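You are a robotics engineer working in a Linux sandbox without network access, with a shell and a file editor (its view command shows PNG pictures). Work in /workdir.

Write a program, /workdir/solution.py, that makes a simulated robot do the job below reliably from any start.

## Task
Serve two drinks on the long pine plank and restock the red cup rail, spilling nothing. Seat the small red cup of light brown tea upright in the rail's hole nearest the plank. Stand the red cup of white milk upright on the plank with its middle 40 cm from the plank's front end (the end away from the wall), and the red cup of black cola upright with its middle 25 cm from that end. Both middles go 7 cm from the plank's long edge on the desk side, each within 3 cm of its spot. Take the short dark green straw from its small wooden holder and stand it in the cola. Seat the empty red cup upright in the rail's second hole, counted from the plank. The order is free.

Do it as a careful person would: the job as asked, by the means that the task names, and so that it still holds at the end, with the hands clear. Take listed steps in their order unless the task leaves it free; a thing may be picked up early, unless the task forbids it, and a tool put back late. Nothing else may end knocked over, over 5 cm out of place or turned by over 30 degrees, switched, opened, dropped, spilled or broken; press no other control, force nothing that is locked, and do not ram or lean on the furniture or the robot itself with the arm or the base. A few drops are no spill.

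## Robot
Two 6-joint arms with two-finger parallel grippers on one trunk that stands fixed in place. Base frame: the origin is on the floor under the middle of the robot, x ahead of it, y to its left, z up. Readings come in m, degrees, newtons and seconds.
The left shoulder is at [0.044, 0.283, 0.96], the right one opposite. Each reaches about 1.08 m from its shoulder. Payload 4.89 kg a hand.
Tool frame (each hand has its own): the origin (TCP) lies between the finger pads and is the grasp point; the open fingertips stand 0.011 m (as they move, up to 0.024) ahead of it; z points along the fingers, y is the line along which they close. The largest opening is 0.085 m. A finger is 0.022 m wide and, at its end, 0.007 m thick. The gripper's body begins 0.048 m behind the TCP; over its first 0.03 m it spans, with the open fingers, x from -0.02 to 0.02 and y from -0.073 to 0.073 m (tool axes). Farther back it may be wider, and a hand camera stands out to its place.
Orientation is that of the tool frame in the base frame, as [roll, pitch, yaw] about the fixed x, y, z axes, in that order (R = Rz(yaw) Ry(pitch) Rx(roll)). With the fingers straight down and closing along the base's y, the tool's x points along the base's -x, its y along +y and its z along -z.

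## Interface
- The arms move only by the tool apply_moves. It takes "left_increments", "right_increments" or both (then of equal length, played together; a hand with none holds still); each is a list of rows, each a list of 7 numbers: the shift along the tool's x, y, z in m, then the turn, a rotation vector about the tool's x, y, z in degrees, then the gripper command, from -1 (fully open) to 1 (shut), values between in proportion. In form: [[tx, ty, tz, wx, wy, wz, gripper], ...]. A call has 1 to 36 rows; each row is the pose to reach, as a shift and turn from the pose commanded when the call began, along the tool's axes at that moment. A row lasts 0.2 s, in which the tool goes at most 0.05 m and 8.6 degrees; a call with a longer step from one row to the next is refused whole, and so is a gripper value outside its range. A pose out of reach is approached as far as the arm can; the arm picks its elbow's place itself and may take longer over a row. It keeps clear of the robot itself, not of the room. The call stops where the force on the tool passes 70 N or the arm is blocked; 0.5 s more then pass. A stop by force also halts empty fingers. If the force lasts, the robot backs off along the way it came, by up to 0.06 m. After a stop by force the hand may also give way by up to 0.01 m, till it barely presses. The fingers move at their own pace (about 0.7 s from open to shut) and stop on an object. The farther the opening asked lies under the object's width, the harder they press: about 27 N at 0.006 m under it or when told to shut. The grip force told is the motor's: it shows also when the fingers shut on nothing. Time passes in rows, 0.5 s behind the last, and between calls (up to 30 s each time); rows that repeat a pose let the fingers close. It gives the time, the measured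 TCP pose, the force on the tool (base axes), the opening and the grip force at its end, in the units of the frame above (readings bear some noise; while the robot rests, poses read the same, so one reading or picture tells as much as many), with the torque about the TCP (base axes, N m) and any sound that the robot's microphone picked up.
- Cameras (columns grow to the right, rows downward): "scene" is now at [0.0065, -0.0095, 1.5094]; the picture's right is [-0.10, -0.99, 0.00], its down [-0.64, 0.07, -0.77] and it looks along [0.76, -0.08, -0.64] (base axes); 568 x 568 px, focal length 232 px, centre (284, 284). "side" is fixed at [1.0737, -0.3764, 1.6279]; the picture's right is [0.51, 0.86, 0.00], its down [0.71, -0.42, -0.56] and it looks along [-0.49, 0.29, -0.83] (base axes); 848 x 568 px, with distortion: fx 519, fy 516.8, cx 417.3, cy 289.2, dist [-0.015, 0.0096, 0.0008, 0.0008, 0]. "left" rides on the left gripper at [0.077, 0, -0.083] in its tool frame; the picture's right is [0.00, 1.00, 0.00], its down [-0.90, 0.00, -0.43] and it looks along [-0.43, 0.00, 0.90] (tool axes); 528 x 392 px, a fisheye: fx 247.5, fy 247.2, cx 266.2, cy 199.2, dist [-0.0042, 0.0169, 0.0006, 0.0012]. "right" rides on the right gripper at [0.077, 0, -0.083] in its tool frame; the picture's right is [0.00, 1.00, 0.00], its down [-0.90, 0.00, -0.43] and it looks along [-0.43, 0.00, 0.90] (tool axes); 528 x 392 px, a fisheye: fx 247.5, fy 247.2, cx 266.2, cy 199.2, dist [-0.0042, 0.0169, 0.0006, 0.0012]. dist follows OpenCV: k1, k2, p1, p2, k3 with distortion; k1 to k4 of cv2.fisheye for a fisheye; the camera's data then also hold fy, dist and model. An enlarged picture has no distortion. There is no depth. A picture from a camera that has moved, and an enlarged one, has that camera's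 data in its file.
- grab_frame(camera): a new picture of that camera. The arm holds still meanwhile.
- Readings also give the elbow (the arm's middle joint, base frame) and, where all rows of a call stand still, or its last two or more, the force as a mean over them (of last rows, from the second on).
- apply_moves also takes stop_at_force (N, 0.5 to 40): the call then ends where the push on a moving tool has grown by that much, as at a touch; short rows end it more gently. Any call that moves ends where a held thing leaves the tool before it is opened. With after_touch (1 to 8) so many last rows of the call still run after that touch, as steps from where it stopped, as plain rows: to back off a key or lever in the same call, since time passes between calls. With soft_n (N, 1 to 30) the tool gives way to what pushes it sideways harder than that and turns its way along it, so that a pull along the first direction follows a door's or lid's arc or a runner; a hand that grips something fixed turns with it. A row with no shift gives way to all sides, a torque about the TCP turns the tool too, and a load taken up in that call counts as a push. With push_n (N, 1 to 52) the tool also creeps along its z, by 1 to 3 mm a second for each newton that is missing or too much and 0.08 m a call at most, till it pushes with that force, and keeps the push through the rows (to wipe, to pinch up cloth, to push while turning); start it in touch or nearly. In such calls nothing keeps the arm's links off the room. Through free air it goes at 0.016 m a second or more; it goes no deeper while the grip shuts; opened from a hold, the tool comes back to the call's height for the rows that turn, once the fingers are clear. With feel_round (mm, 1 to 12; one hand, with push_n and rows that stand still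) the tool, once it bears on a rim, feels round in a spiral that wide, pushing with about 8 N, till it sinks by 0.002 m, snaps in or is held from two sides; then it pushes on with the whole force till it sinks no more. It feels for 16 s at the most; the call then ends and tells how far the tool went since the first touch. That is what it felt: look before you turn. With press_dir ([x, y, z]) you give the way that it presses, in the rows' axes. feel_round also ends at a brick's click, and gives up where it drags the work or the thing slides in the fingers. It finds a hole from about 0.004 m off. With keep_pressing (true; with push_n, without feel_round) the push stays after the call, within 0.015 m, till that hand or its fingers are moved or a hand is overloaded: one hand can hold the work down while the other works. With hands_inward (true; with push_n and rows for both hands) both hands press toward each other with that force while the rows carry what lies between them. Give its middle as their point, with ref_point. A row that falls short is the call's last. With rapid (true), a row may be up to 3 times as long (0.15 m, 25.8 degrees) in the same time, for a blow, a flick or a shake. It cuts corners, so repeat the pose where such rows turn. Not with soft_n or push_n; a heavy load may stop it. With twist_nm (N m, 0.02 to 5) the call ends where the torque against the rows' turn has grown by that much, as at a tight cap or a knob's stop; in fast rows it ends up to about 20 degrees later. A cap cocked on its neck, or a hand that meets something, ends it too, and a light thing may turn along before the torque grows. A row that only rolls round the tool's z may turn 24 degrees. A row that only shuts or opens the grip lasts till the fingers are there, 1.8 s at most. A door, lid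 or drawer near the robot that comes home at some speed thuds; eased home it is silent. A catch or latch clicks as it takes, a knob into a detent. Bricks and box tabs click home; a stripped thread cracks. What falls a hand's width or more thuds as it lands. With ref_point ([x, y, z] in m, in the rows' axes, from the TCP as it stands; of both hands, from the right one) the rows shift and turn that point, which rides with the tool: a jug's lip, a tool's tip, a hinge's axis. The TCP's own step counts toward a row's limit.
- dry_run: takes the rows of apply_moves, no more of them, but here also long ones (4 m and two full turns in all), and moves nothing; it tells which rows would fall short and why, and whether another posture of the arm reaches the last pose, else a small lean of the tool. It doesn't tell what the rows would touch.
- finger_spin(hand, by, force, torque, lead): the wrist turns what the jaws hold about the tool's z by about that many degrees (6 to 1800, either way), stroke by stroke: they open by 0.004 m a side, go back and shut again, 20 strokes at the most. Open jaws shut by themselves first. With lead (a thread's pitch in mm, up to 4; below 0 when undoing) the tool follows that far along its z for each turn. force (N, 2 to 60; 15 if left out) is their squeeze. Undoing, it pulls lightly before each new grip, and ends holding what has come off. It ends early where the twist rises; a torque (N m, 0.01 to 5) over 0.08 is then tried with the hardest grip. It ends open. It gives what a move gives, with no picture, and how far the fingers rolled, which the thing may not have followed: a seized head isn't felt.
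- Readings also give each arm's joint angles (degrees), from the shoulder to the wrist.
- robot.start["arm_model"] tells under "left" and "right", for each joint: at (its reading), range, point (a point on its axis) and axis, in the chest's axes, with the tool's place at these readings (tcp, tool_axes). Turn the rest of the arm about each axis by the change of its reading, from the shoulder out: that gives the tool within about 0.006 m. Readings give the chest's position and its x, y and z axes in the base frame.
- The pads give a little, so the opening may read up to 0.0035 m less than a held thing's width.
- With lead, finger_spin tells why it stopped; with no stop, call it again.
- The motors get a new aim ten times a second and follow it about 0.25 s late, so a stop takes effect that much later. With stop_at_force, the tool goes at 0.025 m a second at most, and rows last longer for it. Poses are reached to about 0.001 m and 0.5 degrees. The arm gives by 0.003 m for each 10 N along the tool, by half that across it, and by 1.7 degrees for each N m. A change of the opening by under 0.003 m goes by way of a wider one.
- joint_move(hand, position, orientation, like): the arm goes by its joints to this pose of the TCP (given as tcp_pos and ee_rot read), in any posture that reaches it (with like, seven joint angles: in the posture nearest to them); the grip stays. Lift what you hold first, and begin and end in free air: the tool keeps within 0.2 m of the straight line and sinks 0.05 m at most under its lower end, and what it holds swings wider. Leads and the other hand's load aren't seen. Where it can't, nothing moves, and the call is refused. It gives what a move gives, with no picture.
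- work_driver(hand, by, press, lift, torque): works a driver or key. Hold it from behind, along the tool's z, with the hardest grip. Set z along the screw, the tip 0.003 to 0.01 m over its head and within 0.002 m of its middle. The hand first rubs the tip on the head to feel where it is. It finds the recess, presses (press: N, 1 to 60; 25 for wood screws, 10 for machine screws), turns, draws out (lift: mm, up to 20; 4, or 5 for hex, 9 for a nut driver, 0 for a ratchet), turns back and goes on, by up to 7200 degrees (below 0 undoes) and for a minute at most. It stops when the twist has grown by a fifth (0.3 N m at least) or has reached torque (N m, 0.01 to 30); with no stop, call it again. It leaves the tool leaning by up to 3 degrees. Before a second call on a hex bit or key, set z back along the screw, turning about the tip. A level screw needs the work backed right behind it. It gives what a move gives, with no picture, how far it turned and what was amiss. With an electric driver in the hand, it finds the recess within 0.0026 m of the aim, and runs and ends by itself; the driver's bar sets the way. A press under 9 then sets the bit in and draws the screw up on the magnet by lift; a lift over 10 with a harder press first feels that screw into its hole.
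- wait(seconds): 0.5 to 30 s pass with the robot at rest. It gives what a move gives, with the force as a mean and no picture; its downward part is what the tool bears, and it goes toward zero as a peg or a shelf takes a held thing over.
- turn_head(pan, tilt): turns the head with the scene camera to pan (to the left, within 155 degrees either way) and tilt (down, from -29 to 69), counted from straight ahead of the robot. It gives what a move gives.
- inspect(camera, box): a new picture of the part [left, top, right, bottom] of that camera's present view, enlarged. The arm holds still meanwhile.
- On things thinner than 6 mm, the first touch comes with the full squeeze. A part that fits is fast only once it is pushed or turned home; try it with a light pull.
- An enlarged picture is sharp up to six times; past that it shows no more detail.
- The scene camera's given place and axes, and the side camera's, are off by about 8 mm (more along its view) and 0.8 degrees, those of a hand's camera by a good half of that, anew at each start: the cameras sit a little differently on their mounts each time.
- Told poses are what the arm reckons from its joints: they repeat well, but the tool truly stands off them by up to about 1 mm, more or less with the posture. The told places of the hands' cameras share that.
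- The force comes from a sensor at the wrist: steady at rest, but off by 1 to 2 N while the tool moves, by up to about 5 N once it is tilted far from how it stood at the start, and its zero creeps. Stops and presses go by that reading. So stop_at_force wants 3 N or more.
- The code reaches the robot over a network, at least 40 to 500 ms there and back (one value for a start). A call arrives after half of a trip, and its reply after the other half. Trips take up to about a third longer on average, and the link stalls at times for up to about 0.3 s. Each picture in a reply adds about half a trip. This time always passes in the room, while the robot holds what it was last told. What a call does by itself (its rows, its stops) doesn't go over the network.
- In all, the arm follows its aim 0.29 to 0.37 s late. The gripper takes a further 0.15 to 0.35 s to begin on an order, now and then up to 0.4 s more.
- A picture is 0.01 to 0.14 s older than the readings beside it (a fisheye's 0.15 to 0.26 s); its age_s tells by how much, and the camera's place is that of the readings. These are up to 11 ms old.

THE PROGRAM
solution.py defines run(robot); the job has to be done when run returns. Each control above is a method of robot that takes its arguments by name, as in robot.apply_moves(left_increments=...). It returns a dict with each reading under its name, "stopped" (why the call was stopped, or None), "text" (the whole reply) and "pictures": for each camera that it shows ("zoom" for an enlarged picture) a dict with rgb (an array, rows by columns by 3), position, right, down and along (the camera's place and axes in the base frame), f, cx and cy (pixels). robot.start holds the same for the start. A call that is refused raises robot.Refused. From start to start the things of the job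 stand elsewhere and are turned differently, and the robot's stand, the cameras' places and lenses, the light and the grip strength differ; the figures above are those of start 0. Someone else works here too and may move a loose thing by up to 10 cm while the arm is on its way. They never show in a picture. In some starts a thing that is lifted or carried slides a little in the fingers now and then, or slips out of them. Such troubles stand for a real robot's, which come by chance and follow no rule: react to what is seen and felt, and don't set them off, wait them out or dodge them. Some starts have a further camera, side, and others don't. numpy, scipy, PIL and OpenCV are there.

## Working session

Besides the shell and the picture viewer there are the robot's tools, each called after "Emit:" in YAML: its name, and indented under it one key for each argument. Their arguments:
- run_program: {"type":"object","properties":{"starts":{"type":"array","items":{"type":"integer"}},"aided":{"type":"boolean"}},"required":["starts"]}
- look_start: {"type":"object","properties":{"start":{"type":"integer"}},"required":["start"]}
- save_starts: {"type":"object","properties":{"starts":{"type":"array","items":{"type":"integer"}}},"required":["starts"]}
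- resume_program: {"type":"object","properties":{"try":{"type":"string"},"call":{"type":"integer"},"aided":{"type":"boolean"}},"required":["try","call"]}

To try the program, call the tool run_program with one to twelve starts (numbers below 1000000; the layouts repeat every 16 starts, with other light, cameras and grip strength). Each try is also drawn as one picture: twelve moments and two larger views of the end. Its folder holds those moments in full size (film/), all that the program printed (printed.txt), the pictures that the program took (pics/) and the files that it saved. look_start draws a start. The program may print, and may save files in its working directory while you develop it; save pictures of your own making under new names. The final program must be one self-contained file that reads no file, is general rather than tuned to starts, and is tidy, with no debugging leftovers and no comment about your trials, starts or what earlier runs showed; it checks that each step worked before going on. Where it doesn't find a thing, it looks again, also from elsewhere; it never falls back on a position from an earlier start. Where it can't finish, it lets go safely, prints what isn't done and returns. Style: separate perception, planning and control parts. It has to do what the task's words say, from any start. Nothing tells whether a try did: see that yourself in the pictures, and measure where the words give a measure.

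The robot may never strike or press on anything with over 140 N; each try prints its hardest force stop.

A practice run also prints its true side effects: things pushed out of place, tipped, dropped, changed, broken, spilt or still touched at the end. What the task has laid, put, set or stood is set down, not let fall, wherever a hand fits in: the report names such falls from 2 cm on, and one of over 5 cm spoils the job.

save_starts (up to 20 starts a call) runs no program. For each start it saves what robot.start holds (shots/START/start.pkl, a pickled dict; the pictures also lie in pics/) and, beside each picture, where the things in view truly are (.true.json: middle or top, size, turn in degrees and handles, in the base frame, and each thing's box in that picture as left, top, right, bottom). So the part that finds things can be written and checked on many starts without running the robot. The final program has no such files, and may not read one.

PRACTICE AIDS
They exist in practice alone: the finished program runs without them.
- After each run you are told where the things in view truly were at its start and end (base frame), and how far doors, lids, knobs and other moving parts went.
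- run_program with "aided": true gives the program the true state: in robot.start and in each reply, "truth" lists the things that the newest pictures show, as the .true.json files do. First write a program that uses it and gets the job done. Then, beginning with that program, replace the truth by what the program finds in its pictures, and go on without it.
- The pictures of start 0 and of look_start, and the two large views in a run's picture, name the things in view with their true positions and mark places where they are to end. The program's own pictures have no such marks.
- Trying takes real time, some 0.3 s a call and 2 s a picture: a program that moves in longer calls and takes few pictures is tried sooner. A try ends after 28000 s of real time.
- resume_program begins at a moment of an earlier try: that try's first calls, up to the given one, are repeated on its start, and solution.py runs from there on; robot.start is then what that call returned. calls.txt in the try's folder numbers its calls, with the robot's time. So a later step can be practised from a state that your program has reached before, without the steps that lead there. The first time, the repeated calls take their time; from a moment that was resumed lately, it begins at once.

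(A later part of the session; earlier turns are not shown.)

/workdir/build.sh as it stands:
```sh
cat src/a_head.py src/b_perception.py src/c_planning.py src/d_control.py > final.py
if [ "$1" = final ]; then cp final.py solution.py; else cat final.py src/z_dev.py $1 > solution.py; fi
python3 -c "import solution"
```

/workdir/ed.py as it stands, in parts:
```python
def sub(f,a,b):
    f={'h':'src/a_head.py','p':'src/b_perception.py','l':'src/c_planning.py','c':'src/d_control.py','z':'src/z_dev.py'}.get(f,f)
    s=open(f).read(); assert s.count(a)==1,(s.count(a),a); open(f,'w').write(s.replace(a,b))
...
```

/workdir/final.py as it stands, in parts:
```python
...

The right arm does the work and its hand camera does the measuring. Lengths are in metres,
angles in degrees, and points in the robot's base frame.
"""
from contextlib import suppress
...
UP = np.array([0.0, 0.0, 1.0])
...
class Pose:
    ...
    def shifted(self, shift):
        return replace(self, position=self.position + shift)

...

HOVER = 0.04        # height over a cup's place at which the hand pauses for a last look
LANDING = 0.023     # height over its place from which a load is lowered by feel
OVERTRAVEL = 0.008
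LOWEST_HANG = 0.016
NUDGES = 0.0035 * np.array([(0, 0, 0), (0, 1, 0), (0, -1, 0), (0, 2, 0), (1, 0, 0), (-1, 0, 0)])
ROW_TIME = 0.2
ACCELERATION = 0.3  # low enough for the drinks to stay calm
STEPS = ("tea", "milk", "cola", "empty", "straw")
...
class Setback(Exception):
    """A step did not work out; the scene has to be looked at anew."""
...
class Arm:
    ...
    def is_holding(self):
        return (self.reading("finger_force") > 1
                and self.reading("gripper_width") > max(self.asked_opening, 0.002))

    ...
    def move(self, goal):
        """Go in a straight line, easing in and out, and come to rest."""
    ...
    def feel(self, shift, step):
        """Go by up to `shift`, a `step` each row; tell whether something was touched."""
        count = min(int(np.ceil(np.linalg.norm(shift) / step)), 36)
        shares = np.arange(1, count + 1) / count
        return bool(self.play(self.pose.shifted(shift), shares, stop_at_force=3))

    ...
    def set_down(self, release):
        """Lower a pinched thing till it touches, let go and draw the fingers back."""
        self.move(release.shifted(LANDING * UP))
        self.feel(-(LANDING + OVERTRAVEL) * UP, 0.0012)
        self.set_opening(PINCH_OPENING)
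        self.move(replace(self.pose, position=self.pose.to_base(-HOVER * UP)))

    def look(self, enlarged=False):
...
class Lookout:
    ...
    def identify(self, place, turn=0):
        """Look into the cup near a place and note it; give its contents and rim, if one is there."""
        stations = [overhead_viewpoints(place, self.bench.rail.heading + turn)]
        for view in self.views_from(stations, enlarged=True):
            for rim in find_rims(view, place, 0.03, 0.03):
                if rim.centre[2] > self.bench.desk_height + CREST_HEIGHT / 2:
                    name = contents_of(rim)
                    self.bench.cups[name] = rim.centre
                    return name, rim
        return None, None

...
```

```bash
cd /workdir && cat -n src/d_control.py | sed -n 330,700p
```

```text
   330	                return
   331	
   332	    def is_due(self, name):
   333	        return "cola" not in self.undone if name == "straw" else self.bench.is_spot_free(name)
   334	
   335	    def attempt(self, step, *arguments):
   336	        try:
   337	            step(*arguments)
   338	        except Setback as setback:
   339	            print(f"Setback: {setback}.")
   340	            self.let_go(self.arm)
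   341	            return False
   342	        return True
   343	
   344	    def serve(self, name):
   345	        if name == "straw":
   346	            self.serve_straw()
   347	        elif not self.bench.is_served(name):
   348	            self.serve_cup(name)
   349	        self.check(name)
   350	
   351	    def check(self, name):
   352	        if name == "straw":
   353	            if "cola" not in self.bench.cups or not self.lookout.straw_is_in_cola():
   354	                raise Setback("the straw does not stand in the cola")
   355	        else:
   356	            self.lookout.sight_cup(name)
   357	            if not self.bench.is_served(name):
   358	                raise Setback(f"the {name} cup is not on its spot")
   359	
   360	    def let_go(self, arm):
   361	        """Put down whatever is still held, and rise clear."""
   362	        if arm.is_holding():
   363	            while arm.pose.position[2] > self.bench.desk_height + 0.03:
   364	                if arm.feel(-HOVER * UP, 0.002):
   365	                    break
   366	            arm.set_opening(arm.asked_opening + PINCH_OPENING)
   367	        arm.move(arm.pose.at_least(self.bench.travel_height))
   368	
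   369	    def withdraw(self):
   370	        if self.bench is not None:
   371	            self.let_go(self.arm)
   372	            self.arm.rest()
   373	
   374	    def serve_cup(self, name):
   375	        if name == "empty" and name not in self.bench.cups:
   376	            self.attempt(self.right_cup)
   377	        self.lookout.sight_spot(name)
   378	        self.take_cup(name)
   379	        try:
   380	            self.put_cup(name, self.bench.spot(name) + CREST_HEIGHT * UP)
   381	        except Setback:
   382	            if self.arm.is_holding():
   383	                self.put_cup(name, self.bench.cups[name])
   384	            raise
   385	
   386	    def right_cup(self):
   387	        """Pick up the empty cup where it lies on its side, and stand it on the plank."""
   388	        arm, bench = self.arm, self.bench
   389	        cup = self.lookout.sight_toppled_cup()
   390	        approach = 0.02 * toward(heading_of(-cup.way))
   391	        self.pinch_or_fetch(righting_grips(bench, cup, approach), approach)
   392	        held = ToppledCup(arm.pose.to_tool(cup.mouth), arm.pose.rotation.inv().apply(cup.way))
   393	        height = bench.travel_height + HOVER
   394	        arm.go_over([Pose(at_height(arm.pose.position, height), lean=20)], bench.travel_height)
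   395	        release = arm.go_over(righting_releases(bench, held), height)
   396	        arm.set_down(release)
   397	        bench.cups["empty"] = release.to_base(held.mouth)
   398	
   399	    def pinch_or_fetch(self, grips, approach):
   400	        """Pinch a thing; if it lies out of reach, have the other arm lay it nearer instead."""
   401	        try:
   402	            self.arm.pinch(self.arm.go_over(grips, self.bench.travel_height + HOVER), approach)
   403	        except OutOfReach:
   404	            self.fetch([grip for grip in grips if abs(grip.lean) <= 30], approach)
   405	            raise
   406	
   407	    def fetch(self, grips, approach):
   408	        helper, height = self.helper, self.bench.travel_height
   409	        self.arm.rest(height)
   410	        try:
   411	            helper.pinch(helper.go_over(grips, height), approach)
   412	            helper.set_down(helper.go_over(handover_poses(self.bench, helper.pose), height))
   413	        finally:
   414	            self.let_go(helper)
   415	            helper.rest()
   416	
   417	    def take_cup(self, name):
   418	        """Measure a cup from above and from close by, and take hold of it."""
   419	        arm, bench, hold = self.arm, self.bench, HOLDS[name]
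   420	        from_above = self.lookout.sight_cup(name)
   421	        grips = cup_poses(bench, name, from_above.centre, (0, 10, 20, 30))
   422	        grip = arm.go_over(grips, bench.travel_height)
   423	        arm.set_opening(hold.opening)
   424	        arm.move(grip.shifted(HOVER * UP))
   425	        from_near = find_rims(arm.look(), from_above.centre, 0.005, 0.01)
   426	        if not from_near:
   427	            raise Setback(f"the {name} cup is no longer under the hand")
   428	        cup = bench.cups[name] = locate([from_above, from_near[0]])
   429	        arm.move(grip.shifted(cup - from_above.centre + HOVER * UP))
   430	        if arm.feel(-HOVER * UP, 0.004):
   431	            raise Setback(f"the fingers met something on their way to the {name} cup")
   432	        arm.set_opening(hold.closing)
   433	        if not arm.is_holding():
   434	            arm.set_opening(hold.opening)
   435	            raise Setback(f"the fingers found no hold on the {name} cup")
   436	
   437	    def held_rim(self, name):
   438	        """The held cup's place in the tool frame; one that is felt but not seen hangs low."""
   439	        rim = HOLDS[name].rim_in_tool
   440	        slide = find_slide(self.arm.look(), rim)
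   441	        if slide is None and not self.arm.is_holding():
   442	            raise Setback(f"the {name} cup has left the hand")
   443	        return rim + (LOWEST_HANG if slide is None else slide) * UP
   444	
   445	    def put_cup(self, name, place):
   446	        """Carry the held cup to a place, lower it till it stands and let go."""
   447	        arm, bench = self.arm, self.bench
   448	        height = bench.highest_between(arm.pose.position, place, name) + CREST_HEIGHT + HOVER
   449	        release = arm.go_over(cup_poses(bench, name, place, [arm.pose.lean]), height)
   450	        arm.move(release.shifted(HOVER * UP))
   451	        for nudge in NUDGES:
   452	            arm.move(Pose.bringing(self.held_rim(name) + nudge, place + LANDING * UP,
   453	                                   *release.angles))
   454	            touched = arm.feel(-(LANDING + 0.02) * UP, 0.0012)
   455	            if touched and arm.pose.to_base(self.held_rim(name))[2] < place[2] + 0.008:
   456	                arm.set_opening(HOLDS[name].opening)
   457	                bench.cups[name] = place
   458	                return
   459	        raise Setback(f"the {name} cup does not go down onto its spot")
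   460	
   461	    def find_holder(self):
   462	        straw = self.lookout.sight_straw(self.straw_last_seen)
   463	        self.straw_last_seen = self.bench.holder = straw.foot + 0.022 * straw.way
   464	
   465	    def serve_straw(self):
   466	        arm, bench = self.arm, self.bench
   467	        rim = self.lookout.sight_cup("cola")
   468	        bench.cups["cola"] = rim.view.slide(rim.centre, bench.plank.middle[2] + CREST_HEIGHT)
   469	        straw = self.lookout.sight_straw(self.straw_last_seen)
   470	        if flat_distance(straw.foot, bench.cups["cola"]) < RIM_RADIUS and straw.way[2] > 0.7:
   471	            return
   472	        held = self.take_straw(straw)
   473	        grip = arm.pose
   474	        try:
   475	            self.put_straw(held)
   476	        except Setback:
   477	            if arm.is_holding():
   478	                arm.move(arm.go_over([grip.shifted(HOVER * UP)], arm.pose.position[2]))
   479	            raise
   480	        finally:
   481	            self.straw_last_seen = at_height(arm.pose.position, bench.rail.middle[2])
   482	
   483	    def take_straw(self, straw):
   484	        """Pinch the straw near one end; give its place in the tool frame."""
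   485	        grips = [grip.shifted(LANDING * UP) for grip in straw_grips(self.bench)]
   486	        self.pinch_or_fetch(grips, -(LANDING + OVERTRAVEL) * UP)
   487	        self.bench.straw = None
   488	        ends = self.arm.measured().to_tool(np.array([straw.tip, straw.foot])) * [1, 0, 1]
   489	        return Straw(*sorted(ends, key=np.linalg.norm))
   490	
   491	    def held_straw(self, held):
   492	        """The held straw's place in the tool frame, after it may have slid along its length."""
   493	        pose = self.arm.measured()
   494	        foot = find_held_foot(self.arm.look(), Straw(*map(pose.to_base, (held.tip, held.foot))))
   495	        if foot is None or not self.arm.is_holding():
   496	            raise Setback("the straw is not seen in the hand")
   497	        return Straw(pose.to_tool(foot) + STRAW_LENGTH * held.way, pose.to_tool(foot))
   498	
   499	    def put_straw(self, held):
   500	        """Turn the held straw upright, lower it into the cola and let go."""
   501	        arm, bench = self.arm, self.bench
   502	        height = bench.cups["cola"][2] + np.linalg.norm(held.foot) + HOVER
   503	        arm.move(arm.pose.at_least(height))
   504	        held = self.held_straw(held)
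   505	        release = arm.go_over(straw_releases(bench, held), height)
   506	        if not find_rims(arm.look(), bench.cups["cola"], 0.008, 0.01):
   507	            raise Setback("the cola is no longer under the straw")
   508	        arm.move(release.shifted(LANDING * UP))
   509	        arm.feel(-LANDING * UP, 0.002)
   510	        bench.straw = Straw(*map(arm.pose.to_base, (held.tip, held.foot)))
   511	        arm.set_opening(PINCH_OPENING)
   512	
   513	
   514	def run(robot):
   515	    job = Job(robot)
   516	    for stage in (job.work, job.withdraw):
   517	        try:
   518	            stage()
   519	        except Setback as setback:
   520	            print(f"Stopped: {setback}.")
   521	    print(f"Not done: {', '.join(job.undone)}." if job.undone else "All done.")
```

```bash
cd /workdir && cat -n src/c_planning.py
```

```text
     1	# --------------------------------------------------------------------------------------------
     2	# Planning: from places to poses
     3	# --------------------------------------------------------------------------------------------
     4	
     5	FINGERS_DOWN = Rotation.from_euler("y", 180, degrees=True)
     6	CAMERA_PLACE = np.array([0.077, 0.0, -0.083])
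     7	PAD = np.array([0.0, 0.0, 0.014])
     8	GAZE_LEAN = 12.0    # the gaze passes between the fingers, this far off the tool's axis
     9	GAZE = Rotation.from_euler("y", -GAZE_LEAN, degrees=True).apply(UP)
    10	ARM_ROOT = np.array([0.06, -0.42, 0.96])
    11	WIDEST = 0.085
    12	VIEW_OPENING = 0.075
    13	PINCH_OPENING = 0.024
    14	STEEPEST_LEAN = 65.0
    15	
    16	# Views of the rail: the aim's place along and behind the rail, then distance, yaw and lean.
    17	SURVEY = [(-0.06, 0.08, 0.36, 0, -8), (-0.02, 0.0, 0.26, 0, 15), (0.0, 0.0, 0.28, -70, -5),
    18	          (0.0, 0.03, 0.26, 0, -32), (0.0, 0.0, 0.28, 85, -5),
    19	          (-0.26, 0.02, 0.24, 0, -12), (-0.26, 0.12, 0.30, 0, -25)]
    20	
    21	
    22	@dataclass(frozen=True)
    23	class Pose:
    24	    """The TCP's place, with the fingers down, then turned, leant from the camera and rolled."""
    25	    position: np.ndarray
    26	    yaw: float = 0.0
    27	    lean: float = 0.0
    28	    roll: float = 0.0
    29	
    30	    @classmethod
    31	    def from_reading(cls, position, angles):
    32	        turn = Rotation.from_euler("xyz", angles, degrees=True) * FINGERS_DOWN.inv()
    33	        yaw, roll, pitch = turn.as_euler("ZXY", degrees=True)
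    34	        return cls(np.array(position, float), yaw, -pitch, roll)
    35	
    36	    @classmethod
    37	    def bringing(cls, tool_point, target, *angles):
    38	        """The pose that brings a point of the tool frame to the target."""
    39	        return cls(target - cls(target, *angles).rotation.apply(tool_point), *angles)
    40	
    41	    @property
    42	    def angles(self):
    43	        return np.array([self.yaw, self.lean, self.roll])
    44	
    45	    @property
    46	    def rotation(self):
    47	        turn = Rotation.from_euler("ZXY", [self.yaw, self.roll, -self.lean], degrees=True)
    48	        return turn * FINGERS_DOWN
    49	
    50	    def to_tool(self, points):
    51	        return self.rotation.inv().apply(points - self.position)
    52	
    53	    def to_base(self, points):
    54	        return self.position + self.rotation.apply(points)
    55	
    56	    def shifted(self, shift):
    57	        return replace(self, position=self.position + shift)
    58	
    59	    def at_least(self, z):
    60	        return self.shifted(max(z - self.position[2], 0) * UP)
    61	
    62	    def blend(self, other, share):
    63	        return Pose(self.position + share * (other.position - self.position),
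    64	                    *(self.angles + share * (other.angles - self.angles)))
    65	
    66	
    67	REST = {"left": Pose(np.array([0.42, 0.52, 1.15])), "right": Pose(np.array([0.42, -0.52, 1.15]))}
    68	
    69	
    70	def wrist_yaw(heading):
    71	    """The same heading, counted within the turn that the wrist makes with ease."""
    72	    return (heading + 150) % 360 - 150
    73	
    74	
    75	def viewpoint(target, distance, yaw, lean):
    76	    return Pose.bringing(CAMERA_PLACE + distance * GAZE, target, yaw, lean)
    77	
    78	
    79	def viewpoints(target, distance, yaw, lean):
    80	    """The wanted viewpoint, then others that stand higher or ask for less reach."""
    81	    outward = heading_of(target - ARM_ROOT)
    82	    concessions = (0, 0), (0.5, 5), (1, 12), (1, 22), (1, 35)
    83	    for extra_distance, (share, extra_lean) in product((0, 0.06), concessions):
    84	        yield viewpoint(target, distance + extra_distance, yaw + share * (outward - yaw),
    85	                        min(lean + extra_lean, 35))
    86	
    87	
    88	def overhead_viewpoints(target, yaw):
    89	    return viewpoints(target, 0.22, yaw, -GAZE_LEAN)
    90	
    91	
    92	def survey_viewpoints(rail, attempt):
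    93	    for along, behind, distance, yaw, lean in SURVEY:
    94	        yield viewpoints(rail.point(along, -behind), distance + 0.03 * attempt,
    95	                         rail.heading - 90 + yaw + 15 * attempt, lean)
    96	
    97	
    98	def guess_plank(rail):
    99	    """A first guess at the plank, which runs to the wall from the rail's right end."""
   100	    return Board(rail.point(-rail.length / 2 - 0.07, -0.23) + 0.02 * UP, rail.heading - 90,
   101	                 0.6, 0.14)
   102	
   103	
   104	def holes_in_order(rail, free_holes, cups):
   105	    """Tops of the rail's holes, counted from the plank, up to the first gap in the row."""
   106	    seats = [cup + (HOLE_DEPTH - CREST_HEIGHT) * UP for cup in cups]
   107	    seats = [seat for seat in seats if abs(seat[2] - rail.middle[2]) < 0.006
   108	             and abs((seat - rail.middle) @ toward(rail.heading + 90)) < rail.width / 2]
   109	    last, widest_gap, holes = rail.point(-rail.length / 2), 0.09, []
   110	    for hole in sorted(free_holes + seats, key=lambda hole: hole @ toward(rail.heading)):
   111	        if flat_distance(hole, last) > widest_gap:
   112	            break
   113	        holes.append(at_height(hole, rail.middle[2]))
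   114	        last, widest_gap = hole, 0.13
   115	    return holes
   116	
   117	
   118	def finger_outline(opening):
   119	    """Points on the fingers and their links, in the tool frame."""
   120	    half = opening / 2
   121	    profile = [(half, fingertip_reach(opening)), (half + 0.007, fingertip_reach(opening)),
   122	               (half + 0.010, -0.005), (half + 0.025, -0.025), (half + 0.032, -0.048),
   123	               (half, -0.048), (0.0, -0.048), (0.073, -0.075)]
   124	    return [(x, side * y, z) for y, z in profile for side in (-1, 1) for x in (-0.011, 0.011)]
   125	
   126	
   127	def hand_outline(opening):
   128	    """Points on the gripper and its camera, in the tool frame."""
   129	    camera = CAMERA_PLACE + list(product((-0.02, 0.02), (-0.02, 0.02), (-0.04, 0.01)))
   130	    return np.vstack([finger_outline(opening), camera, 0.045 * SPOKES[::9] - 0.09 * UP])
   131	
   132	
   133	def wrist_outline(pose):
   134	    """Points under the wrist's joints and the forearm's end, in the base frame."""
   135	    fingers = pose.rotation.apply(UP)
   136	    wrist = pose.position - 0.242 * fingers
   137	    elbow_axis = toward(heading_of(wrist - ARM_ROOT) + 78)
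   138	    joint = wrist + 0.1 * unit(np.cross(elbow_axis, fingers))
   139	    return np.vstack([centre + 0.04 * SPOKES[::9] - 0.085 * UP
   140	                      for centre in (wrist, joint, joint - 0.127 * elbow_axis)])
   141	
   142	
   143	@dataclass
   144	class Bench:
   145	    """What is known of the things on the desk."""
   146	    rail: Board
   147	    plank: Board
   148	    holes: list
   149	    cups: dict
   150	    straw: Straw = None
   151	    holder: np.ndarray = None
   152	
   153	    @property
   154	    def desk_height(self):
   155	        return self.rail.middle[2] - RAIL_HEIGHT
   156	
   157	    @property
   158	    def travel_height(self):
   159	        """A TCP height at which the empty hand passes over everything."""
   160	        return self.plank.middle[2] + STRAW_LENGTH + 0.05
   161	
   162	    def ground_under(self, point):
   163	        on_plank = self.plank.beyond(point) < 0
   164	        return at_height(point, self.plank.middle[2] if on_plank else self.desk_height)
   165	
   166	    def spot(self, name):
   167	        """Where the bottom of this cup belongs."""
   168	        if name in HOLE_NUMBER:
   169	            return self.holes[HOLE_NUMBER[name]] - HOLE_DEPTH * UP
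   170	        return self.plank.point(FROM_FRONT_END[name] - self.plank.length / 2,
   171	                                self.plank.width / 2 - FROM_DESK_EDGE)
   172	
   173	    def is_served(self, name):
   174	        if name not in self.cups:
   175	            return False
   176	        bottom, spot = self.cups[name] - CREST_HEIGHT * UP, self.spot(name)
   177	        return flat_distance(bottom, spot) < 0.015 and abs(bottom[2] - spot[2]) < 0.009
   178	
   179	    def is_spot_free(self, name):
   180	        return all(flat_distance(cup, self.spot(name)) > 2 * RIM_RADIUS + 0.01
   181	                   for other, cup in self.cups.items() if other != name)
   182	
   183	    def obstacles(self, points, ignored):
   184	        """Each obstacle's level distances from the points, with the height of its top."""
   185	        yield np.full(len(points), -1.0), self.desk_height
   186	        for board in (self.rail, self.plank):
   187	            yield board.beyond(points), board.middle[2]
   188	        posts = [(cup, RIM_RADIUS) for name, cup in self.cups.items() if name != ignored]
   189	        if self.holder is not None:
   190	            posts.append((self.holder, 0.038))
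   191	        if self.straw is not None and ignored not in ("straw", "cola"):
   192	            posts.append((self.straw.tip, STRAW_WIDTH))
   193	        for top, radius in posts:
   194	            yield np.linalg.norm((points - top)[:, :2], axis=1) - radius, top[2]
   195	
   196	    def clearance(self, pose, opening, ignored=None):
   197	        points = np.vstack([pose.to_base(hand_outline(opening)), wrist_outline(pose)])
   198	        return min(np.maximum(beside, points[:, 2] - top).min()
   199	                   for beside, top in self.obstacles(points, ignored))
   200	
   201	    def highest_between(self, start, end, ignored):
   202	        """Height of the highest thing that a load passes over on its way."""
   203	        return max(top for beside, top in self.obstacles(np.linspace(start, end, 60), ignored)
   204	                   if beside.min() < 0.05)
   205	
   206	    def roomiest(self, poses, opening, ignored):
   207	        """The poses where the hand fits: those with ample room first, in their given order."""
   208	        rooms = [min(self.clearance(pose, opening, ignored), 0.008) for pose in poses]
   209	        return [poses[index] for index in np.argsort(np.negative(rooms), kind="stable")
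   210	                if rooms[index] > 0.001]
   211	
   212	    def search_spots(self, near):
   213	        """Places to look at that cover the work area, the nearest first."""
   214	        spots = [self.rail.point(along, -behind)
   215	                 for along in (-0.26, -0.04, 0.18, 0.34) for behind in (0.08, 0.28)]
   216	        return sorted(spots, key=lambda spot: flat_distance(spot, near))
   217	
   218	
   219	@dataclass(frozen=True)
   220	class Hold:
   221	    """A way to hold a cup: the fingers' openings, and the TCP's place beside and above the cup."""
   222	    opening: float
   223	    closing: float
   224	    beside: float = 0.0
   225	    above: float = 0.0
   226	    roll: float = 0.0
   227	
   228	    @property
   229	    def rim_in_tool(self):
   230	        return Pose(np.array([0.0, self.beside, self.above]), roll=self.roll).to_tool(np.zeros(3))
   231	
   232	
   233	# The thin cups crack when squeezed across, so they are pinched by their wall, above the drink.
   234	# The tea leaves no room for a finger, but its cup is sturdy.
   235	BY_THE_WALL = Hold(opening=PINCH_OPENING, closing=0.0, beside=0.020, above=0.003, roll=-WALL_SLOPE)
   236	ACROSS_THE_RIM = Hold(opening=0.075, closing=0.042)
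   237	HOLDS = {"tea": ACROSS_THE_RIM, "milk": BY_THE_WALL, "cola": BY_THE_WALL, "empty": BY_THE_WALL}
   238	
   239	
   240	def cup_poses(bench, name, place, leans):
   241	    """Ways to hold a cup at a place; fingers that close across the rail come first."""
   242	    hold = HOLDS[name]
   243	    poses = [Pose.bringing(hold.rim_in_tool, place, bench.rail.heading + turn, lean, hold.roll)
   244	             for lean in leans for turn in sorted(range(-165, 61, 15), key=abs)]
   245	    return bench.roomiest(poses, hold.opening, name)
   246	
   247	
   248	def uprighting(way):
   249	    """The lean and the roll that make a direction of the tool frame point up."""
   250	    return np.degrees([np.arctan2(-way[0], -way[2]), np.arcsin(way[1])])
   251	
   252	
   253	def righting_grips(bench, cup, approach):
   254	    """Poses from which the approach puts a finger aslant into the mouth of a lying cup."""
   255	    inward = heading_of(approach)
   256	    beside = BY_THE_WALL.beside * toward(inward + 90)
   257	    poses = [Pose.bringing(PAD, cup.mouth + side * beside - approach,
   258	                           wrist_yaw(inward - side * WALL_SLOPE + 180 * (lean < 0)), lean)
   259	             for lean, side in product((45, -45, 30, -30, 16, -16, 5), (1, -1))]
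   260	    return bench.roomiest(poses, PINCH_OPENING, None)
   261	
   262	
   263	def righting_releases(bench, held):
   264	    """Poses that stand a cup that was picked up lying on the front part of the plank."""
   265	    places = [bench.plank.point(along - bench.plank.length / 2) for along in (0.12, 0.06)]
   266	    lean, roll = uprighting(held.way)
   267	    lean = np.clip(lean, -STEEPEST_LEAN, STEEPEST_LEAN)
   268	    yaws = bench.plank.heading + np.copysign([90, 70, 110, 45], lean)
   269	    poses = [Pose.bringing(held.mouth, place + CREST_HEIGHT * UP, yaw, lean, roll)
   270	             for place, yaw in product(places, yaws)]
   271	    return bench.roomiest(poses, PINCH_OPENING, None)
   272	
   273	
   274	def handover_poses(bench, grip):
   275	    """Poses that lay a thing, just as it lay, on the part of the desk that both arms reach."""
   276	    place = at_height(bench.rail.point(-0.02, -0.15), grip.position[2] + 0.004)
   277	    poses = [replace(grip, position=place, yaw=yaw) for yaw in (-90, 90, -45, 45, 0)]
   278	    return bench.roomiest(poses, PINCH_OPENING, "straw")
   279	
   280	
   281	def raised_over(pose, z):
   282	    """The pose, lifted as far as it takes to keep the pinching fingers above a height."""
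   283	    lowest = pose.to_base(finger_outline(STRAW_WIDTH))[:, 2].min()
   284	    return pose.shifted(max(z - lowest, 0) * UP)
   285	
   286	
   287	def straw_grips(bench):
   288	    """Ways to pinch an end of the straw so that the rest of it shows in the hand's camera."""
   289	    straws, slants = [bench.straw], (20, 32, 45)
   290	    if bench.straw.way[2] < 0.3:
   291	        straws, slants = [bench.straw, Straw(bench.straw.foot, bench.straw.tip)], (90, 75)
   292	    outward = heading_of(bench.straw.tip - ARM_ROOT)
   293	    poses = []
   294	    for slant, straw in product(slants, straws):
   295	        along = [wrist_yaw(heading_of(straw.way) + turn) for turn in (0, 180)]
   296	        for yaw in [*(outward + np.array([0, -30, 30, -60, 60])), *along]:
   297	            ahead, aside = toward(np.array([yaw, yaw + 90])) @ straw.way
   298	            lean = slant - np.degrees(np.arctan2(ahead, straw.way[2]))
   299	            if abs(aside) < 0.1 and -50 < lean < 40:
   300	                pose = Pose.bringing(PAD, straw.tip - 0.005 * straw.way, yaw, lean)
   301	                poses.append(raised_over(pose, straw.foot[2] + 0.002))
   302	    return bench.roomiest(poses, PINCH_OPENING, "straw")
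   303	
   304	
   305	def straw_releases(bench, held):
   306	    """Poses that stand the held straw in the cola and keep the fingers out of the cup."""
   307	    rim = bench.cups["cola"]
   308	    lean = min(uprighting(held.way)[0], STEEPEST_LEAN)
   309	    dipped, mid_cup = held.foot + 0.02 * held.way, rim + (0.025 - CREST_HEIGHT) * UP
   310	    poses = [raised_over(Pose.bringing(dipped, mid_cup, yaw, lean), rim[2] + 0.004)
   311	             for yaw in heading_of(rim - ARM_ROOT) + np.array([40, 70, 0, -40, -70])]
   312	    return bench.roomiest(poses, PINCH_OPENING, "cola")
```

```bash
cd /workdir && cat -n src/b_perception.py
```

```text
     1	# --------------------------------------------------------------------------------------------
     2	# Perception: from pictures to places
     3	# --------------------------------------------------------------------------------------------
     4	
     5	SPOKES = toward(np.arange(0.0, 360.0, 5.0))
     6	
     7	
     8	@dataclass
     9	class Gripper:
    10	    """Pose and opening of the gripper at the moment of a picture."""
    11	    position: np.ndarray
    12	    axes: np.ndarray
    13	    opening: float
    14	
    15	    def hides(self, eye, points):
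    16	        eye = (eye - self.position) @ self.axes
    17	        sight = (points - self.position) @ self.axes - eye
    18	        hidden = np.zeros(points.shape[:-1], bool)
    19	        for face in (0.013, -0.013):
    20	            share = (face - eye[0]) / np.minimum(sight[..., 0], -1e-6)
    21	            across = np.abs(eye[1] + share * sight[..., 1]) - self.opening / 2
    22	            depth = eye[2] + share * sight[..., 2]
    23	            thickness = np.interp(depth - fingertip_reach(self.opening),
    24	                                  [-0.062, -0.06, -0.036, -0.018, 0.002],
    25	                                  [1.0, 0.04, 0.028, 0.013, 0.011], right=-1.0)
    26	            hidden |= (share < 1) & (((across > -0.001) & (across < thickness)) | (depth < -0.04))
    27	        return hidden
    28	
    29	
    30	class View:
    31	    """A picture and the geometry that ties its pixels to the base frame."""
    32	
    33	    def __init__(self, picture, gripper=None):
    34	        self.rgb = picture["rgb"].astype(np.float32)
    35	        self.focal = np.array([picture["f"], picture.get("fy", picture["f"])])
    36	        self.middle = np.array([picture["cx"], picture["cy"]])
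    37	        self.fisheye = picture["dist"] if picture.get("model") == "fisheye" else None
    38	        axes = np.transpose([picture["right"], picture["down"], picture["along"]])
    39	        self.eye = self.told_eye = np.array(picture["position"], float)
    40	        self.axes = self.told_axes = Rotation.from_matrix(axes).as_matrix()
    41	        self.gripper = gripper
    42	
    43	    def remount(self, mount):
    44	        """Correct the told camera pose by a shift and a turn in the camera's own axes."""
    45	        self.eye = self.told_eye + self.told_axes @ mount[:3]
    46	        self.axes = self.told_axes @ cv2.Rodrigues(mount[3:])[0]
    47	
    48	    def project(self, points):
    49	        local = (points - self.eye) @ self.axes
    50	        if self.fisheye is None:
    51	            return self.middle + self.focal * local[..., :2] / np.maximum(local[..., 2:], 1e-3)
    52	        side = np.maximum(np.linalg.norm(local[..., :2], axis=-1, keepdims=True), 1e-9)
    53	        angle = np.arctan2(side, local[..., 2:])
    54	        bent = angle * np.polyval([*self.fisheye[::-1], 1.0], angle ** 2)
    55	        return self.middle + self.focal * local[..., :2] * bent / side
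    56	
    57	    def colours(self, points):
    58	        """Colours seen toward a two-dimensional grid of points."""
    59	        return cv2.remap(self.rgb, self.project(points).astype(np.float32), None, cv2.INTER_LINEAR)
    60	
    61	    def shows(self, points):
    62	        """Whether points lie inside the picture and are not behind the gripper."""
    63	        pixels = self.project(points)
    64	        inside = np.all((pixels > 1) & (pixels < np.array(self.rgb.shape[1::-1]) - 2), axis=-1)
    65	        if self.fisheye is not None:
    66	            inside &= np.linalg.norm((pixels - self.middle) / self.focal, axis=-1) < 1.1
    67	        if self.gripper is not None:
    68	            inside &= ~self.gripper.hides(self.eye, points)
    69	        return inside
    70	
    71	    def slide(self, points, z):
    72	        """Where the lines of sight through the points reach height z."""
    73	        sight = points - self.eye
    74	        return self.eye + sight * (z - self.eye[2]) / sight[..., 2:]
    75	
    76	
    77	class Plan:
    78	    """A view redrawn as seen from straight above, on the horizontal plane through `centre`."""
    79	
    80	    def __init__(self, view, centre, reach, step):
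    81	        ticks = np.arange(-reach, reach, step)
    82	        x, y = np.meshgrid(centre[0] + ticks, centre[1] + ticks, indexing="ij")
    83	        self.step = step
    84	        self.points = np.stack([x, y, np.full_like(x, centre[2])], axis=-1)
    85	        self.valid = view.shows(self.points)
    86	        self.rgb = cv2.GaussianBlur(view.colours(self.points), (0, 0), 0.7)
    87	
    88	
    89	def whiteness(rgb):
    90	    """High on the cups' white rims, low on wood, red paint and dark things."""
    91	    return rgb[..., 2] - 0.5 * rgb[..., 0]
    92	
    93	
    94	def redness(rgb):
    95	    """Over 0.4 on the rail and the cups' walls, near zero on wood and grey."""
    96	    red, green, blue = np.moveaxis(rgb, -1, 0)
    97	    return (red - green - np.abs(green - blue)) / (red + 25)
    98	
    99	
   100	def is_dark_green(rgb):
   101	    red, green, blue = np.moveaxis(rgb, -1, 0)
   102	    return (green > 1.5 * blue + 3) & (red < 1.17 * green) & (green < 130)
   103	
   104	
   105	def regions(mask, least_area):
   106	    """Masks of the connected regions of a mask, the largest first."""
   107	    labels, _ = ndimage.label(mask)
   108	    areas = np.bincount(labels.ravel())[1:]
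   109	    return [labels == index + 1 for index in np.argsort(-areas) if areas[index] >= least_area]
   110	
   111	
   112	def red_regions(plan):
   113	    red = ndimage.binary_opening((redness(plan.rgb) > 0.35) & plan.valid)
   114	    return regions(red, 0.004 / plan.step ** 2)
   115	
   116	
   117	@dataclass
   118	class Board:
   119	    """A level rectangular top: its middle, the heading of its length, and its size."""
   120	    middle: np.ndarray
   121	    heading: float
   122	    length: float
   123	    width: float
   124	
   125	    def point(self, along, leftward=0.0):
   126	        return self.middle + along * toward(self.heading) + leftward * toward(self.heading + 90)
   127	
   128	    def beyond(self, points):
   129	        """How far points lie outside the outline, as seen from above."""
   130	        local = (points - self.middle) @ toward(self.heading + np.array([0, 90])).T
   131	        return np.max(np.abs(local) - [self.length / 2, self.width / 2], axis=-1)
   132	
   133	
   134	def find_rail(view, around, reach):
   135	    """The long red rail, heading to the robot's left; `around` lies at about its height."""
   136	    plan = Plan(view, around, reach, reach / 200)
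   137	    for region in red_regions(plan):
   138	        corners = cv2.boxPoints(cv2.minAreaRect(plan.points[region][:, :2].astype(np.float32)))
   139	        short, long = sorted(np.diff(corners[:3], axis=0), key=np.linalg.norm)
   140	        rail = Board(at_height(corners.mean(axis=0), around[2]), heading_of(long) % 180,
   141	                     float(np.linalg.norm(long)), float(np.linalg.norm(short)))
   142	        if 0.27 < rail.length < 0.55 and 0.06 < rail.width < 0.2:
   143	            return rail
   144	    return None
   145	
   146	
   147	class Ring:
   148	    """A level circle found in one view; its distance follows from its apparent size."""
   149	
   150	    def __init__(self, view, centre, support):
   151	        self.view = view
   152	        self.local = (centre - view.eye) @ view.axes
   153	        self.support = support
   154	
   155	    @property
   156	    def centre(self):
   157	        return self.view.eye + self.view.axes @ self.local
   158	
   159	
   160	def rim_crest(rgb):
   161	    return -40 * ndimage.gaussian_filter1d(whiteness(rgb), 9, axis=1, order=2, mode="nearest")
   162	
   163	
   164	def paint_edge(rgb):
   165	    return 225 * ndimage.gaussian_filter1d(redness(rgb), 9, axis=1, order=1, mode="nearest")
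   166	
   167	
   168	def trace_ring(view, guess, radius, response):
   169	    """Fit a level circle of known radius to the peaks of `response` along its spokes."""
   170	    design = np.column_stack([SPOKES[:, :2], np.ones(len(SPOKES))])
   171	    offsets = np.arange(-0.007, 0.007, 0.0001)
   172	    centre = guess
   173	    for window in (0.0035, 0.002, 0.0015, 0.0015):
   174	        strength = response(view.colours(centre + SPOKES[:, None] * (radius + offsets)[:, None]))
   175	        peaks = strength == ndimage.maximum_filter1d(strength, 5, axis=1)
   176	        strength = np.where(peaks & (np.abs(offsets) <= window), strength, 0)
   177	        found = offsets[strength.argmax(axis=1)]
   178	        usable = view.shows(centre + SPOKES * radius) & (strength.max(axis=1) > 1)
   179	        if usable.mean() < 0.35:
   180	            return None
   181	        misfit = found - np.median(found[usable])
   182	        for scale in (0.003, 0.0015, 0.0008, 0.0005, 0.0005):
   183	            weight = usable / (1 + (misfit / scale) ** 2)
   184	            fit = np.linalg.lstsq(design * weight[:, None], found * weight, rcond=None)[0]
   185	            misfit = found - design @ fit
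   186	        centre = view.eye + (centre + at_height(fit, 0) - view.eye) * radius / (radius + fit[2])
   187	    return Ring(view, centre, float(np.mean(usable & (np.abs(misfit) < 0.0007))))
   188	
   189	
   190	def find_rims(view, around, reach, spread):
   191	    """Rims of upright cups within `reach` of a point and within `spread` of its height."""
   192	    plan = Plan(view, around, reach + 0.04, 0.00125)
   193	    patch = cv2.getStructuringElement(cv2.MORPH_ELLIPSE, (7, 7))
   194	    crest = cv2.morphologyEx(whiteness(plan.rgb), cv2.MORPH_TOPHAT, patch)
   195	    crest = crest / (cv2.dilate(crest, patch) + 8) * plan.valid
   196	    drop = view.eye[2] - around[2]
   197	    smallest, largest = CREST_RADIUS / plan.step * drop / np.maximum(
   198	        [drop + spread, drop - spread], 0.05)
   199	    radii = np.arange(smallest - 0.5, largest + 1)
   200	    ticks = np.arange(-int(largest) - 6, int(largest) + 7)
   201	    distance = np.hypot(*np.meshgrid(ticks, ticks))
   202	    scores = []
   203	    for radius in radii:
   204	        on, off = np.exp(-(distance - radius) ** 2), np.exp(-(distance - radius - 3) ** 2)
   205	        scores.append(cv2.filter2D(crest, -1, on / on.sum() - off / off.sum()))
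   206	    best, size = np.max(scores, axis=0), radii[np.argmax(scores, axis=0)] * plan.step
   207	    rims = []
   208	    for spot in zip(*np.nonzero((best > 0.2) & (best == cv2.dilate(best, np.ones((31, 31)))))):
   209	        guess = view.eye + (plan.points[spot] - view.eye) * CREST_RADIUS / size[spot]
   210	        rim = trace_ring(view, guess, CREST_RADIUS, rim_crest)
   211	        if rim and rim.support > 0.6 and flat_distance(rim.centre, around) < reach:
   212	            rims.append(rim)
   213	    return sorted(rims, key=lambda rim: flat_distance(rim.centre, around))
   214	
   215	
   216	def find_slide(view, rim_in_tool):
   217	    """How far a held cup has slid toward the fingertips from where it was gripped."""
   218	    sideways = np.linspace(-0.0015, 0.0015, 5)
   219	    shifts = np.array(list(product(sideways, sideways, np.arange(-0.026, 0.022, 0.0005))))
   220	    places = view.gripper.position + (rim_in_tool + shifts) @ view.gripper.axes.T
   221	
   222	    def brightness(radius):
   223	        colours = view.colours(places[:, None] + SPOKES * radius)
   224	        return np.log(np.maximum(whiteness(colours), 0) + 15)
   225	
   226	    inner, crest, outer = (brightness(CREST_RADIUS + offset) for offset in (-0.0022, 0, 0.0022))
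   227	    ridge = np.clip(crest - inner, -0.3, 0.3) + np.clip(crest - outer, -0.6, 0.6)
   228	    scores = np.mean(ridge * view.shows(places[:, None] + SPOKES * CREST_RADIUS), axis=1)
   229	    best = np.argmax(scores - 10000 * np.sum(shifts[:, :2] ** 2, axis=1))
   230	    return shifts[best, 2] if scores[best] > 0.2 else None
   231	
   232	
   233	def find_holes(view, around, reach):
   234	    """Free holes of the rail; `around` lies at about the height of the rail's top."""
   235	    plan = Plan(view, around, max(reach, 0.06) + 0.04, 0.00125)
   236	    holes = []
   237	    for paint in red_regions(plan):
   238	        gaps = ndimage.binary_fill_holes(ndimage.binary_closing(paint, iterations=2)) & ~paint
   239	        for gap in regions(ndimage.binary_opening(gaps, iterations=3), 300):
   240	            radius = plan.step * np.sqrt(gap.sum() / np.pi)
   241	            red, _, blue = np.mean(plan.rgb[gap], axis=0)
   242	            if 0.7 < radius / HOLE_RADIUS < 1.4 and blue < 0.7 * red:
   243	                guess = view.eye + (plan.points[gap].mean(axis=0) - view.eye) * HOLE_RADIUS / radius
   244	                hole = trace_ring(view, guess, HOLE_RADIUS, paint_edge)
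   245	                if hole and hole.support > 0.6 and flat_distance(hole.centre, around) < reach:
   246	                    holes.append(hole)
   247	    return holes
   248	
   249	
   250	def contents_of(rim):
   251	    """What a cup holds, from a view nearly straight into it."""
   252	    white = np.median(rim.view.colours((rim.centre + SPOKES * CREST_RADIUS)[None])[0], axis=0)
   253	    surface = rim.centre - 0.024 * UP + SPOKES * np.linspace(0.005, 0.014, 8)[:, None, None]
   254	    _, green, blue = (rim.view.colours(surface).reshape(-1, 3) / white).T
   255	    if np.percentile(green, 25) < 0.09:
   256	        return "cola"
   257	    if np.percentile(green, 25) > 0.5:
   258	        return "milk"
   259	    return "tea" if np.median(blue / np.maximum(green, 0.01)) < 0.84 else "empty"
   260	
   261	
   262	@dataclass
   263	class ToppledCup:
   264	    """A cup on its side: the middle of its mouth, and the way that the mouth faces."""
   265	    mouth: np.ndarray
   266	    way: np.ndarray
   267	
   268	
   269	def find_toppled_cups(view, ground, reach, rail):
   270	    """Red patches of a cup's size, beside the rail, that border on white."""
   271	    plan = Plan(view, ground + 0.03 * UP, reach, 0.001)
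   272	    red = (redness(plan.rgb) > 0.25) & plan.valid
   273	    for z in (rail.middle[2], rail.middle[2] - RAIL_HEIGHT):
   274	        red &= rail.beyond(view.slide(plan.points, z)) > 0.002
   275	    white = whiteness(plan.rgb)
   276	    for wall in regions(ndimage.binary_opening(red, iterations=3), 800):
   277	        wall = ndimage.binary_closing(wall, iterations=6)
   278	        gap = ndimage.distance_transform_edt(~wall)
   279	        border = (gap > 0) & (gap < 6)
   280	        lip = border & (white >= np.percentile(white[border], 90))
   281	        if wall.sum() < 2800:
   282	            middle = plan.points[wall].mean(axis=0)
   283	            facing = unit(plan.points[lip].mean(axis=0) - middle)
   284	            yield ToppledCup(at_height(middle + 0.026 * facing, ground[2] + CREST_RADIUS),
   285	                             unit(facing + np.tan(np.radians(WALL_SLOPE)) * UP))
   286	
   287	
   288	def cross_sights(eyes, points, trust=0.0):
   289	    """The place nearest to the lines of sight; `trust` weighs the points' own distances."""
   290	    sights = unit(np.subtract(points, eyes))
   291	    weights = np.eye(3) - (1 - trust) * sights[:, :, None] * sights[:, None, :]
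   292	    aims = np.einsum("nij,nj->i", weights, points)
   293	    return np.linalg.lstsq(weights.sum(axis=0), aims, rcond=None)[0]
   294	
   295	
   296	def locate(rings):
   297	    """The common centre of one circle seen in one or more views."""
   298	    return cross_sights([ring.view.eye for ring in rings], [ring.centre for ring in rings], 0.002)
   299	
   300	
   301	def show_one_circle(rings):
   302	    """Whether the lines of sight meet, at about the distances that the rings' sizes tell."""
   303	    misses = locate(rings) - [ring.centre for ring in rings]
   304	    sights = unit(np.array([ring.centre - ring.view.eye for ring in rings]))
   305	    return (np.linalg.norm(misses, axis=1).max() < 0.045
   306	            and np.linalg.norm(np.cross(misses, sights), axis=1).max() < 0.014)
   307	
   308	
   309	def group_rings(rings):
   310	    """Sort rings into groups that show the same circle from different views."""
   311	    groups = []
   312	    for ring in sorted(rings, key=lambda ring: -ring.support):
   313	        group = next((group for group in groups if show_one_circle([*group, ring])), None)
   314	        if group is None:
   315	            groups.append([ring])
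   316	        elif all(other.view is not ring.view for other in group):
   317	            group.append(ring)
   318	    return groups
   319	
   320	
   321	def calibrate_mount(views, groups):
   322	    """The hand camera's mounting error that makes all views agree, and the misfit in pixels."""
   323	    def misfits(unknowns):
   324	        for view in views:
   325	            view.remount(unknowns[:6])
   326	        seen = [250 * (unit((centre - ring.view.eye) @ ring.view.axes) - unit(ring.local))
   327	                for centre, group in zip(unknowns[6:].reshape(-1, 3), groups) for ring in group]
   328	        return np.concatenate([80 * unknowns[:3], 40 * unknowns[3:6], *seen])
   329	
   330	    first = np.concatenate([np.zeros(6), *map(locate, groups)])
   331	    rough = least_squares(misfits, first, loss="soft_l1", f_scale=1.0, x_scale=0.001)
   332	    fine = least_squares(misfits, rough.x, loss="cauchy", f_scale=0.7, x_scale=0.001)
   333	    errors = np.linalg.norm(misfits(fine.x)[6:].reshape(-1, 3), axis=1)
   334	    return fine.x[:6], float(np.median(errors))
   335	
   336	
   337	def wood_edge(view, starts, way, wood):
   338	    """Where scans from the start points first come onto wood as bright as `wood`."""
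   339	    points = starts[:, None] + np.arange(0, 0.09, 0.0005)[:, None] * way
   340	    bright = ndimage.minimum_filter1d(view.colours(points)[..., 1], 21, axis=1, origin=-10)
   341	    first = (bright > 0.65 * wood).argmax(axis=1)
   342	    rows = np.arange(len(starts))
   343	    clear = view.shows(points[rows, first]) & view.shows(points[rows, first - 6])
   344	    return points[rows, first][clear & (first > 6)]
   345	
   346	
   347	def find_plank(views, guess):
   348	    """Fit the plank's front end, long edges and height; it heads away from its front end."""
   349	    ahead, left = toward(guess.heading), toward(guess.heading + 90)
   350	    front = guess.point(-guess.length / 2)
   351	    outside = guess.width / 2 + 0.045
   352	    scans = [(front - 0.05 * ahead + np.linspace(-0.04, 0.04, 12)[:, None] * left, ahead),
   353	             (front - outside * left + np.linspace(0.03, 0.4, 38)[:, None] * ahead, left),
   354	             (front + outside * left + np.linspace(0.02, 0.11, 14)[:, None] * ahead, -left)]
   355	    edges = []
   356	    for view in views:
   357	        patch = Plan(view, front + 0.05 * ahead, 0.025, 0.005)
   358	        for edge, (starts, way) in enumerate(scans):
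   359	            if patch.valid.all() and (view.eye - starts[0]) @ way > 0.06:
   360	                wood = np.median(patch.rgb[..., 1])
   361	                edges.append((view, edge, wood_edge(view, starts, way, wood)))
   362	    which = np.array([edge for _, edge, points in edges for _ in points], int)
   363	    if len(set(which)) < 3:
   364	        return None
   365	
   366	    def misfits(unknowns):
   367	        *offsets, turn, z = unknowns
   368	        normals = toward(guess.heading + np.degrees(turn) + np.array([0, 90, 90]))
   369	        return np.concatenate([(view.slide(points, z) - front) @ normals[edge] - offsets[edge]
   370	                               for view, edge, points in edges])
   371	
   372	    fit = [0, -guess.width / 2, guess.width / 2, 0, front[2]]
   373	    for loss in ("soft_l1", "cauchy"):
   374	        fit = least_squares(misfits, fit, loss=loss, f_scale=0.001, x_scale=0.001).x
   375	    end, right_edge, left_edge, turn, z = fit
   376	    agreeing = np.bincount(which[np.abs(misfits(fit)) < 0.002], minlength=3)
   377	    if agreeing.min() < 8 or not 0.1 < left_edge - right_edge < 0.2:
   378	        return None
   379	    plank = Board(at_height(front, z), guess.heading + np.degrees(turn), guess.length,
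   380	                  left_edge - right_edge)
   381	    return replace(plank, middle=plank.point(end + plank.length / 2, (left_edge + right_edge) / 2))
   382	
   383	
   384	@dataclass
   385	class Bar:
   386	    """A dark green streak in one view: two points on the lines of sight through its ends."""
   387	    view: View
   388	    ends: np.ndarray
   389	
   390	
   391	def find_bar(view, around, reach):
   392	    """The largest dark green streak of the straw's width near a point."""
   393	    plan = Plan(view, around, reach, 0.0005)
   394	    green = is_dark_green(cv2.GaussianBlur(plan.rgb, (0, 0), 1.0)) & plan.valid
   395	    green = ndimage.binary_opening(ndimage.binary_closing(green, iterations=2), iterations=2)
   396	    for region in regions(green, 120):
   397	        points = plan.points[region]
   398	        middle = points.mean(axis=0)
   399	        way = np.linalg.eigh(np.cov(points.T))[1][:, -1]
   400	        along = (points - middle) @ way
   401	        length = np.ptp(along)
   402	        width = len(points) * plan.step ** 2 / length
   403	        if 0.45 < width / STRAW_WIDTH < 1.6 and 1.8 * width < length < 1.7 * STRAW_LENGTH:
   404	            spans = np.array([along.min() + width / 2, along.max() - width / 2])
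   405	            return Bar(view, middle + spans[:, None] * way)
   406	    return None
   407	
   408	
   409	@dataclass
   410	class Straw:
   411	    tip: np.ndarray
   412	    foot: np.ndarray
   413	
   414	    @property
   415	    def way(self):
   416	        return unit(self.tip - self.foot)
   417	
   418	
   419	def locate_straw(bars):
   420	    """The straw, along the line where the bars' planes of sight meet; parts of it may be hidden."""
   421	    eyes = np.array([bar.view.eye for bar in bars])
   422	    sights = unit(np.array([bar.ends for bar in bars]) - eyes[:, None])
   423	    normals = unit(np.cross(sights[:, 0], sights[:, 1]))
   424	    _, spreads, axes = np.linalg.svd(normals)
   425	    way = axes[-1] * np.copysign(1, axes[-1, 2])
   426	    origin = np.linalg.lstsq([*normals, way], [*np.sum(normals * eyes, axis=1), 0], rcond=None)[0]
   427	    across = np.cross(sights, normals[:, None])
   428	    ends = np.sort(np.sum((eyes[:, None] - origin) * across, axis=2) / (across @ way), axis=1)
   429	    mismatch = np.diff(np.sort(ends, axis=0), axis=0).min()
   430	    if spreads[1] < 0.08 or mismatch > 0.004 or not 0.3 < np.ptp(ends) / STRAW_LENGTH < 1.2:
   431	        return None
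   432	    return Straw(origin + ends.max() * way, origin + (ends.max() - STRAW_LENGTH) * way)
   433	
   434	
   435	def straw_shows_in(view, cup):
   436	    """Whether the straw is seen crossing the cup's mouth."""
   437	    bar = find_bar(view, cup, 0.06)
   438	    if bar is None:
   439	        return False
   440	    nearest_end = min(flat_distance(end, cup) for end in bar.ends)
   441	    nearest = min(flat_distance(point, cup) for point in np.linspace(*bar.ends, 30))
   442	    return nearest_end < RIM_RADIUS and nearest < 0.8 * RIM_RADIUS
   443	
   444	
   445	def find_held_foot(view, straw):
   446	    """Place of the foot of a held straw that may have slid along its length."""
   447	    sideways = np.linspace(-0.005, 0.005, 21)[:, None] * view.gripper.axes[:, 1]
   448	    line = straw.foot - np.arange(-0.025, 0.035, 0.0005)[:, None] * straw.way
   449	    green = is_dark_green(cv2.GaussianBlur(view.colours(line[:, None] + sideways), (0, 0), 1.0))
   450	    for region in regions(ndimage.binary_opening(green, iterations=2), 100):
   451	        last = np.flatnonzero(region.any(axis=1))[-1]
   452	        return line[last] + 0.002 * straw.way + sideways[region[last - 6]].mean(axis=0)
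   453	    return None
   454	
   455	
```

```bash
cd /workdir && cat ed.py && python3 - <<'EOF'
from ed import *
sub('h','''The right arm does the work and its hand camera does the measuring. Lengths are in metres,
angles in degrees, and points in the robot's base frame.
''','''The right arm does the work and its hand camera does the measuring; the left arm only fetches
what lies beyond the right one's reach. Lengths are in metres, angles in degrees, and points in
the robot's base frame.
''')
sub('c','''HOVER = 0.04        # height over a cup's place at which the hand pauses for a last look
LANDING = 0.023     # height over its place from which a load is lowered by feel
OVERTRAVEL = 0.008
LOWEST_HANG = 0.016
''','''HOVER = 0.04         # height over a cup's place at which the hand pauses for a last look
LANDING = 0.023      # height over its place from which a load is lowered by feel
OVERTRAVEL = 0.008   # how far past its aim a move by feel may go
LOWEST_HANG = 0.016  # how far a cup can slide in the fingers and still be held
''')
sub('c','''ACCELERATION = 0.3  # low''','''ACCELERATION = 0.3   # low''')
sub('c','''"""Look into the cup near a place and note it; give its contents and rim, if one is there."""''',
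 '''"""Look into the cup near a place, if any, and note it; give its contents and rim."""''')
sub('c','''        self.move(release.shifted(LANDING * UP))
        self.feel(-(LANDING + OVERTRAVEL) * UP, 0.0012)
''','''        self.move(release.shifted(LANDING * UP))
        if not self.is_holding():
            raise Setback("the load has left the hand")
        self.feel(-(LANDING + OVERTRAVEL) * UP, 0.0012)
''')
sub('c','''        except Setback as setback:
            print(f"Stopped: {setback}.")''','''        except (Setback, robot.Refused) as setback:
            print(f"Stopped: {setback}.")''')
sub('l','''# The thin cups crack when squeezed across, so they are pinched by their wall, above the drink.
# The tea leaves no room for a finger, but its cup is sturdy.
''','''# Thin cups are pinched by their wall, above the drink, so that they are never squeezed across.
# The tea's sturdy cup is too full for that.
''')
EOF
sh build.sh final && awk 'length>100' solution.py | wc -l && wc -l solution.py && grep -n "open(\|pickle\|truth\|imwrite\|save" solution.py; cmp final.py solution.py && echo same
```

```text
def sub(f,a,b):
    f={'h':'src/a_head.py','p':'src/b_perception.py','l':'src/c_planning.py','c':'src/d_control.py','z':'src/z_dev.py'}.get(f,f)
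    s=open(f).read(); assert s.count(a)==1,(s.count(a),a); open(f,'w').write(s.replace(a,b))
def between(f,a,b,new):
    f={'h':'src/a_head.py','p':'src/b_perception.py','l':'src/c_planning.py','c':'src/d_control.py','z':'src/z_dev.py'}.get(f,f)
    s=open(f).read(); i=s.index(a); j=s.index(b,i+1) if b else len(s); open(f,'w').write(s[:i]+new+s[j:])
0
1353 solution.py
same
```

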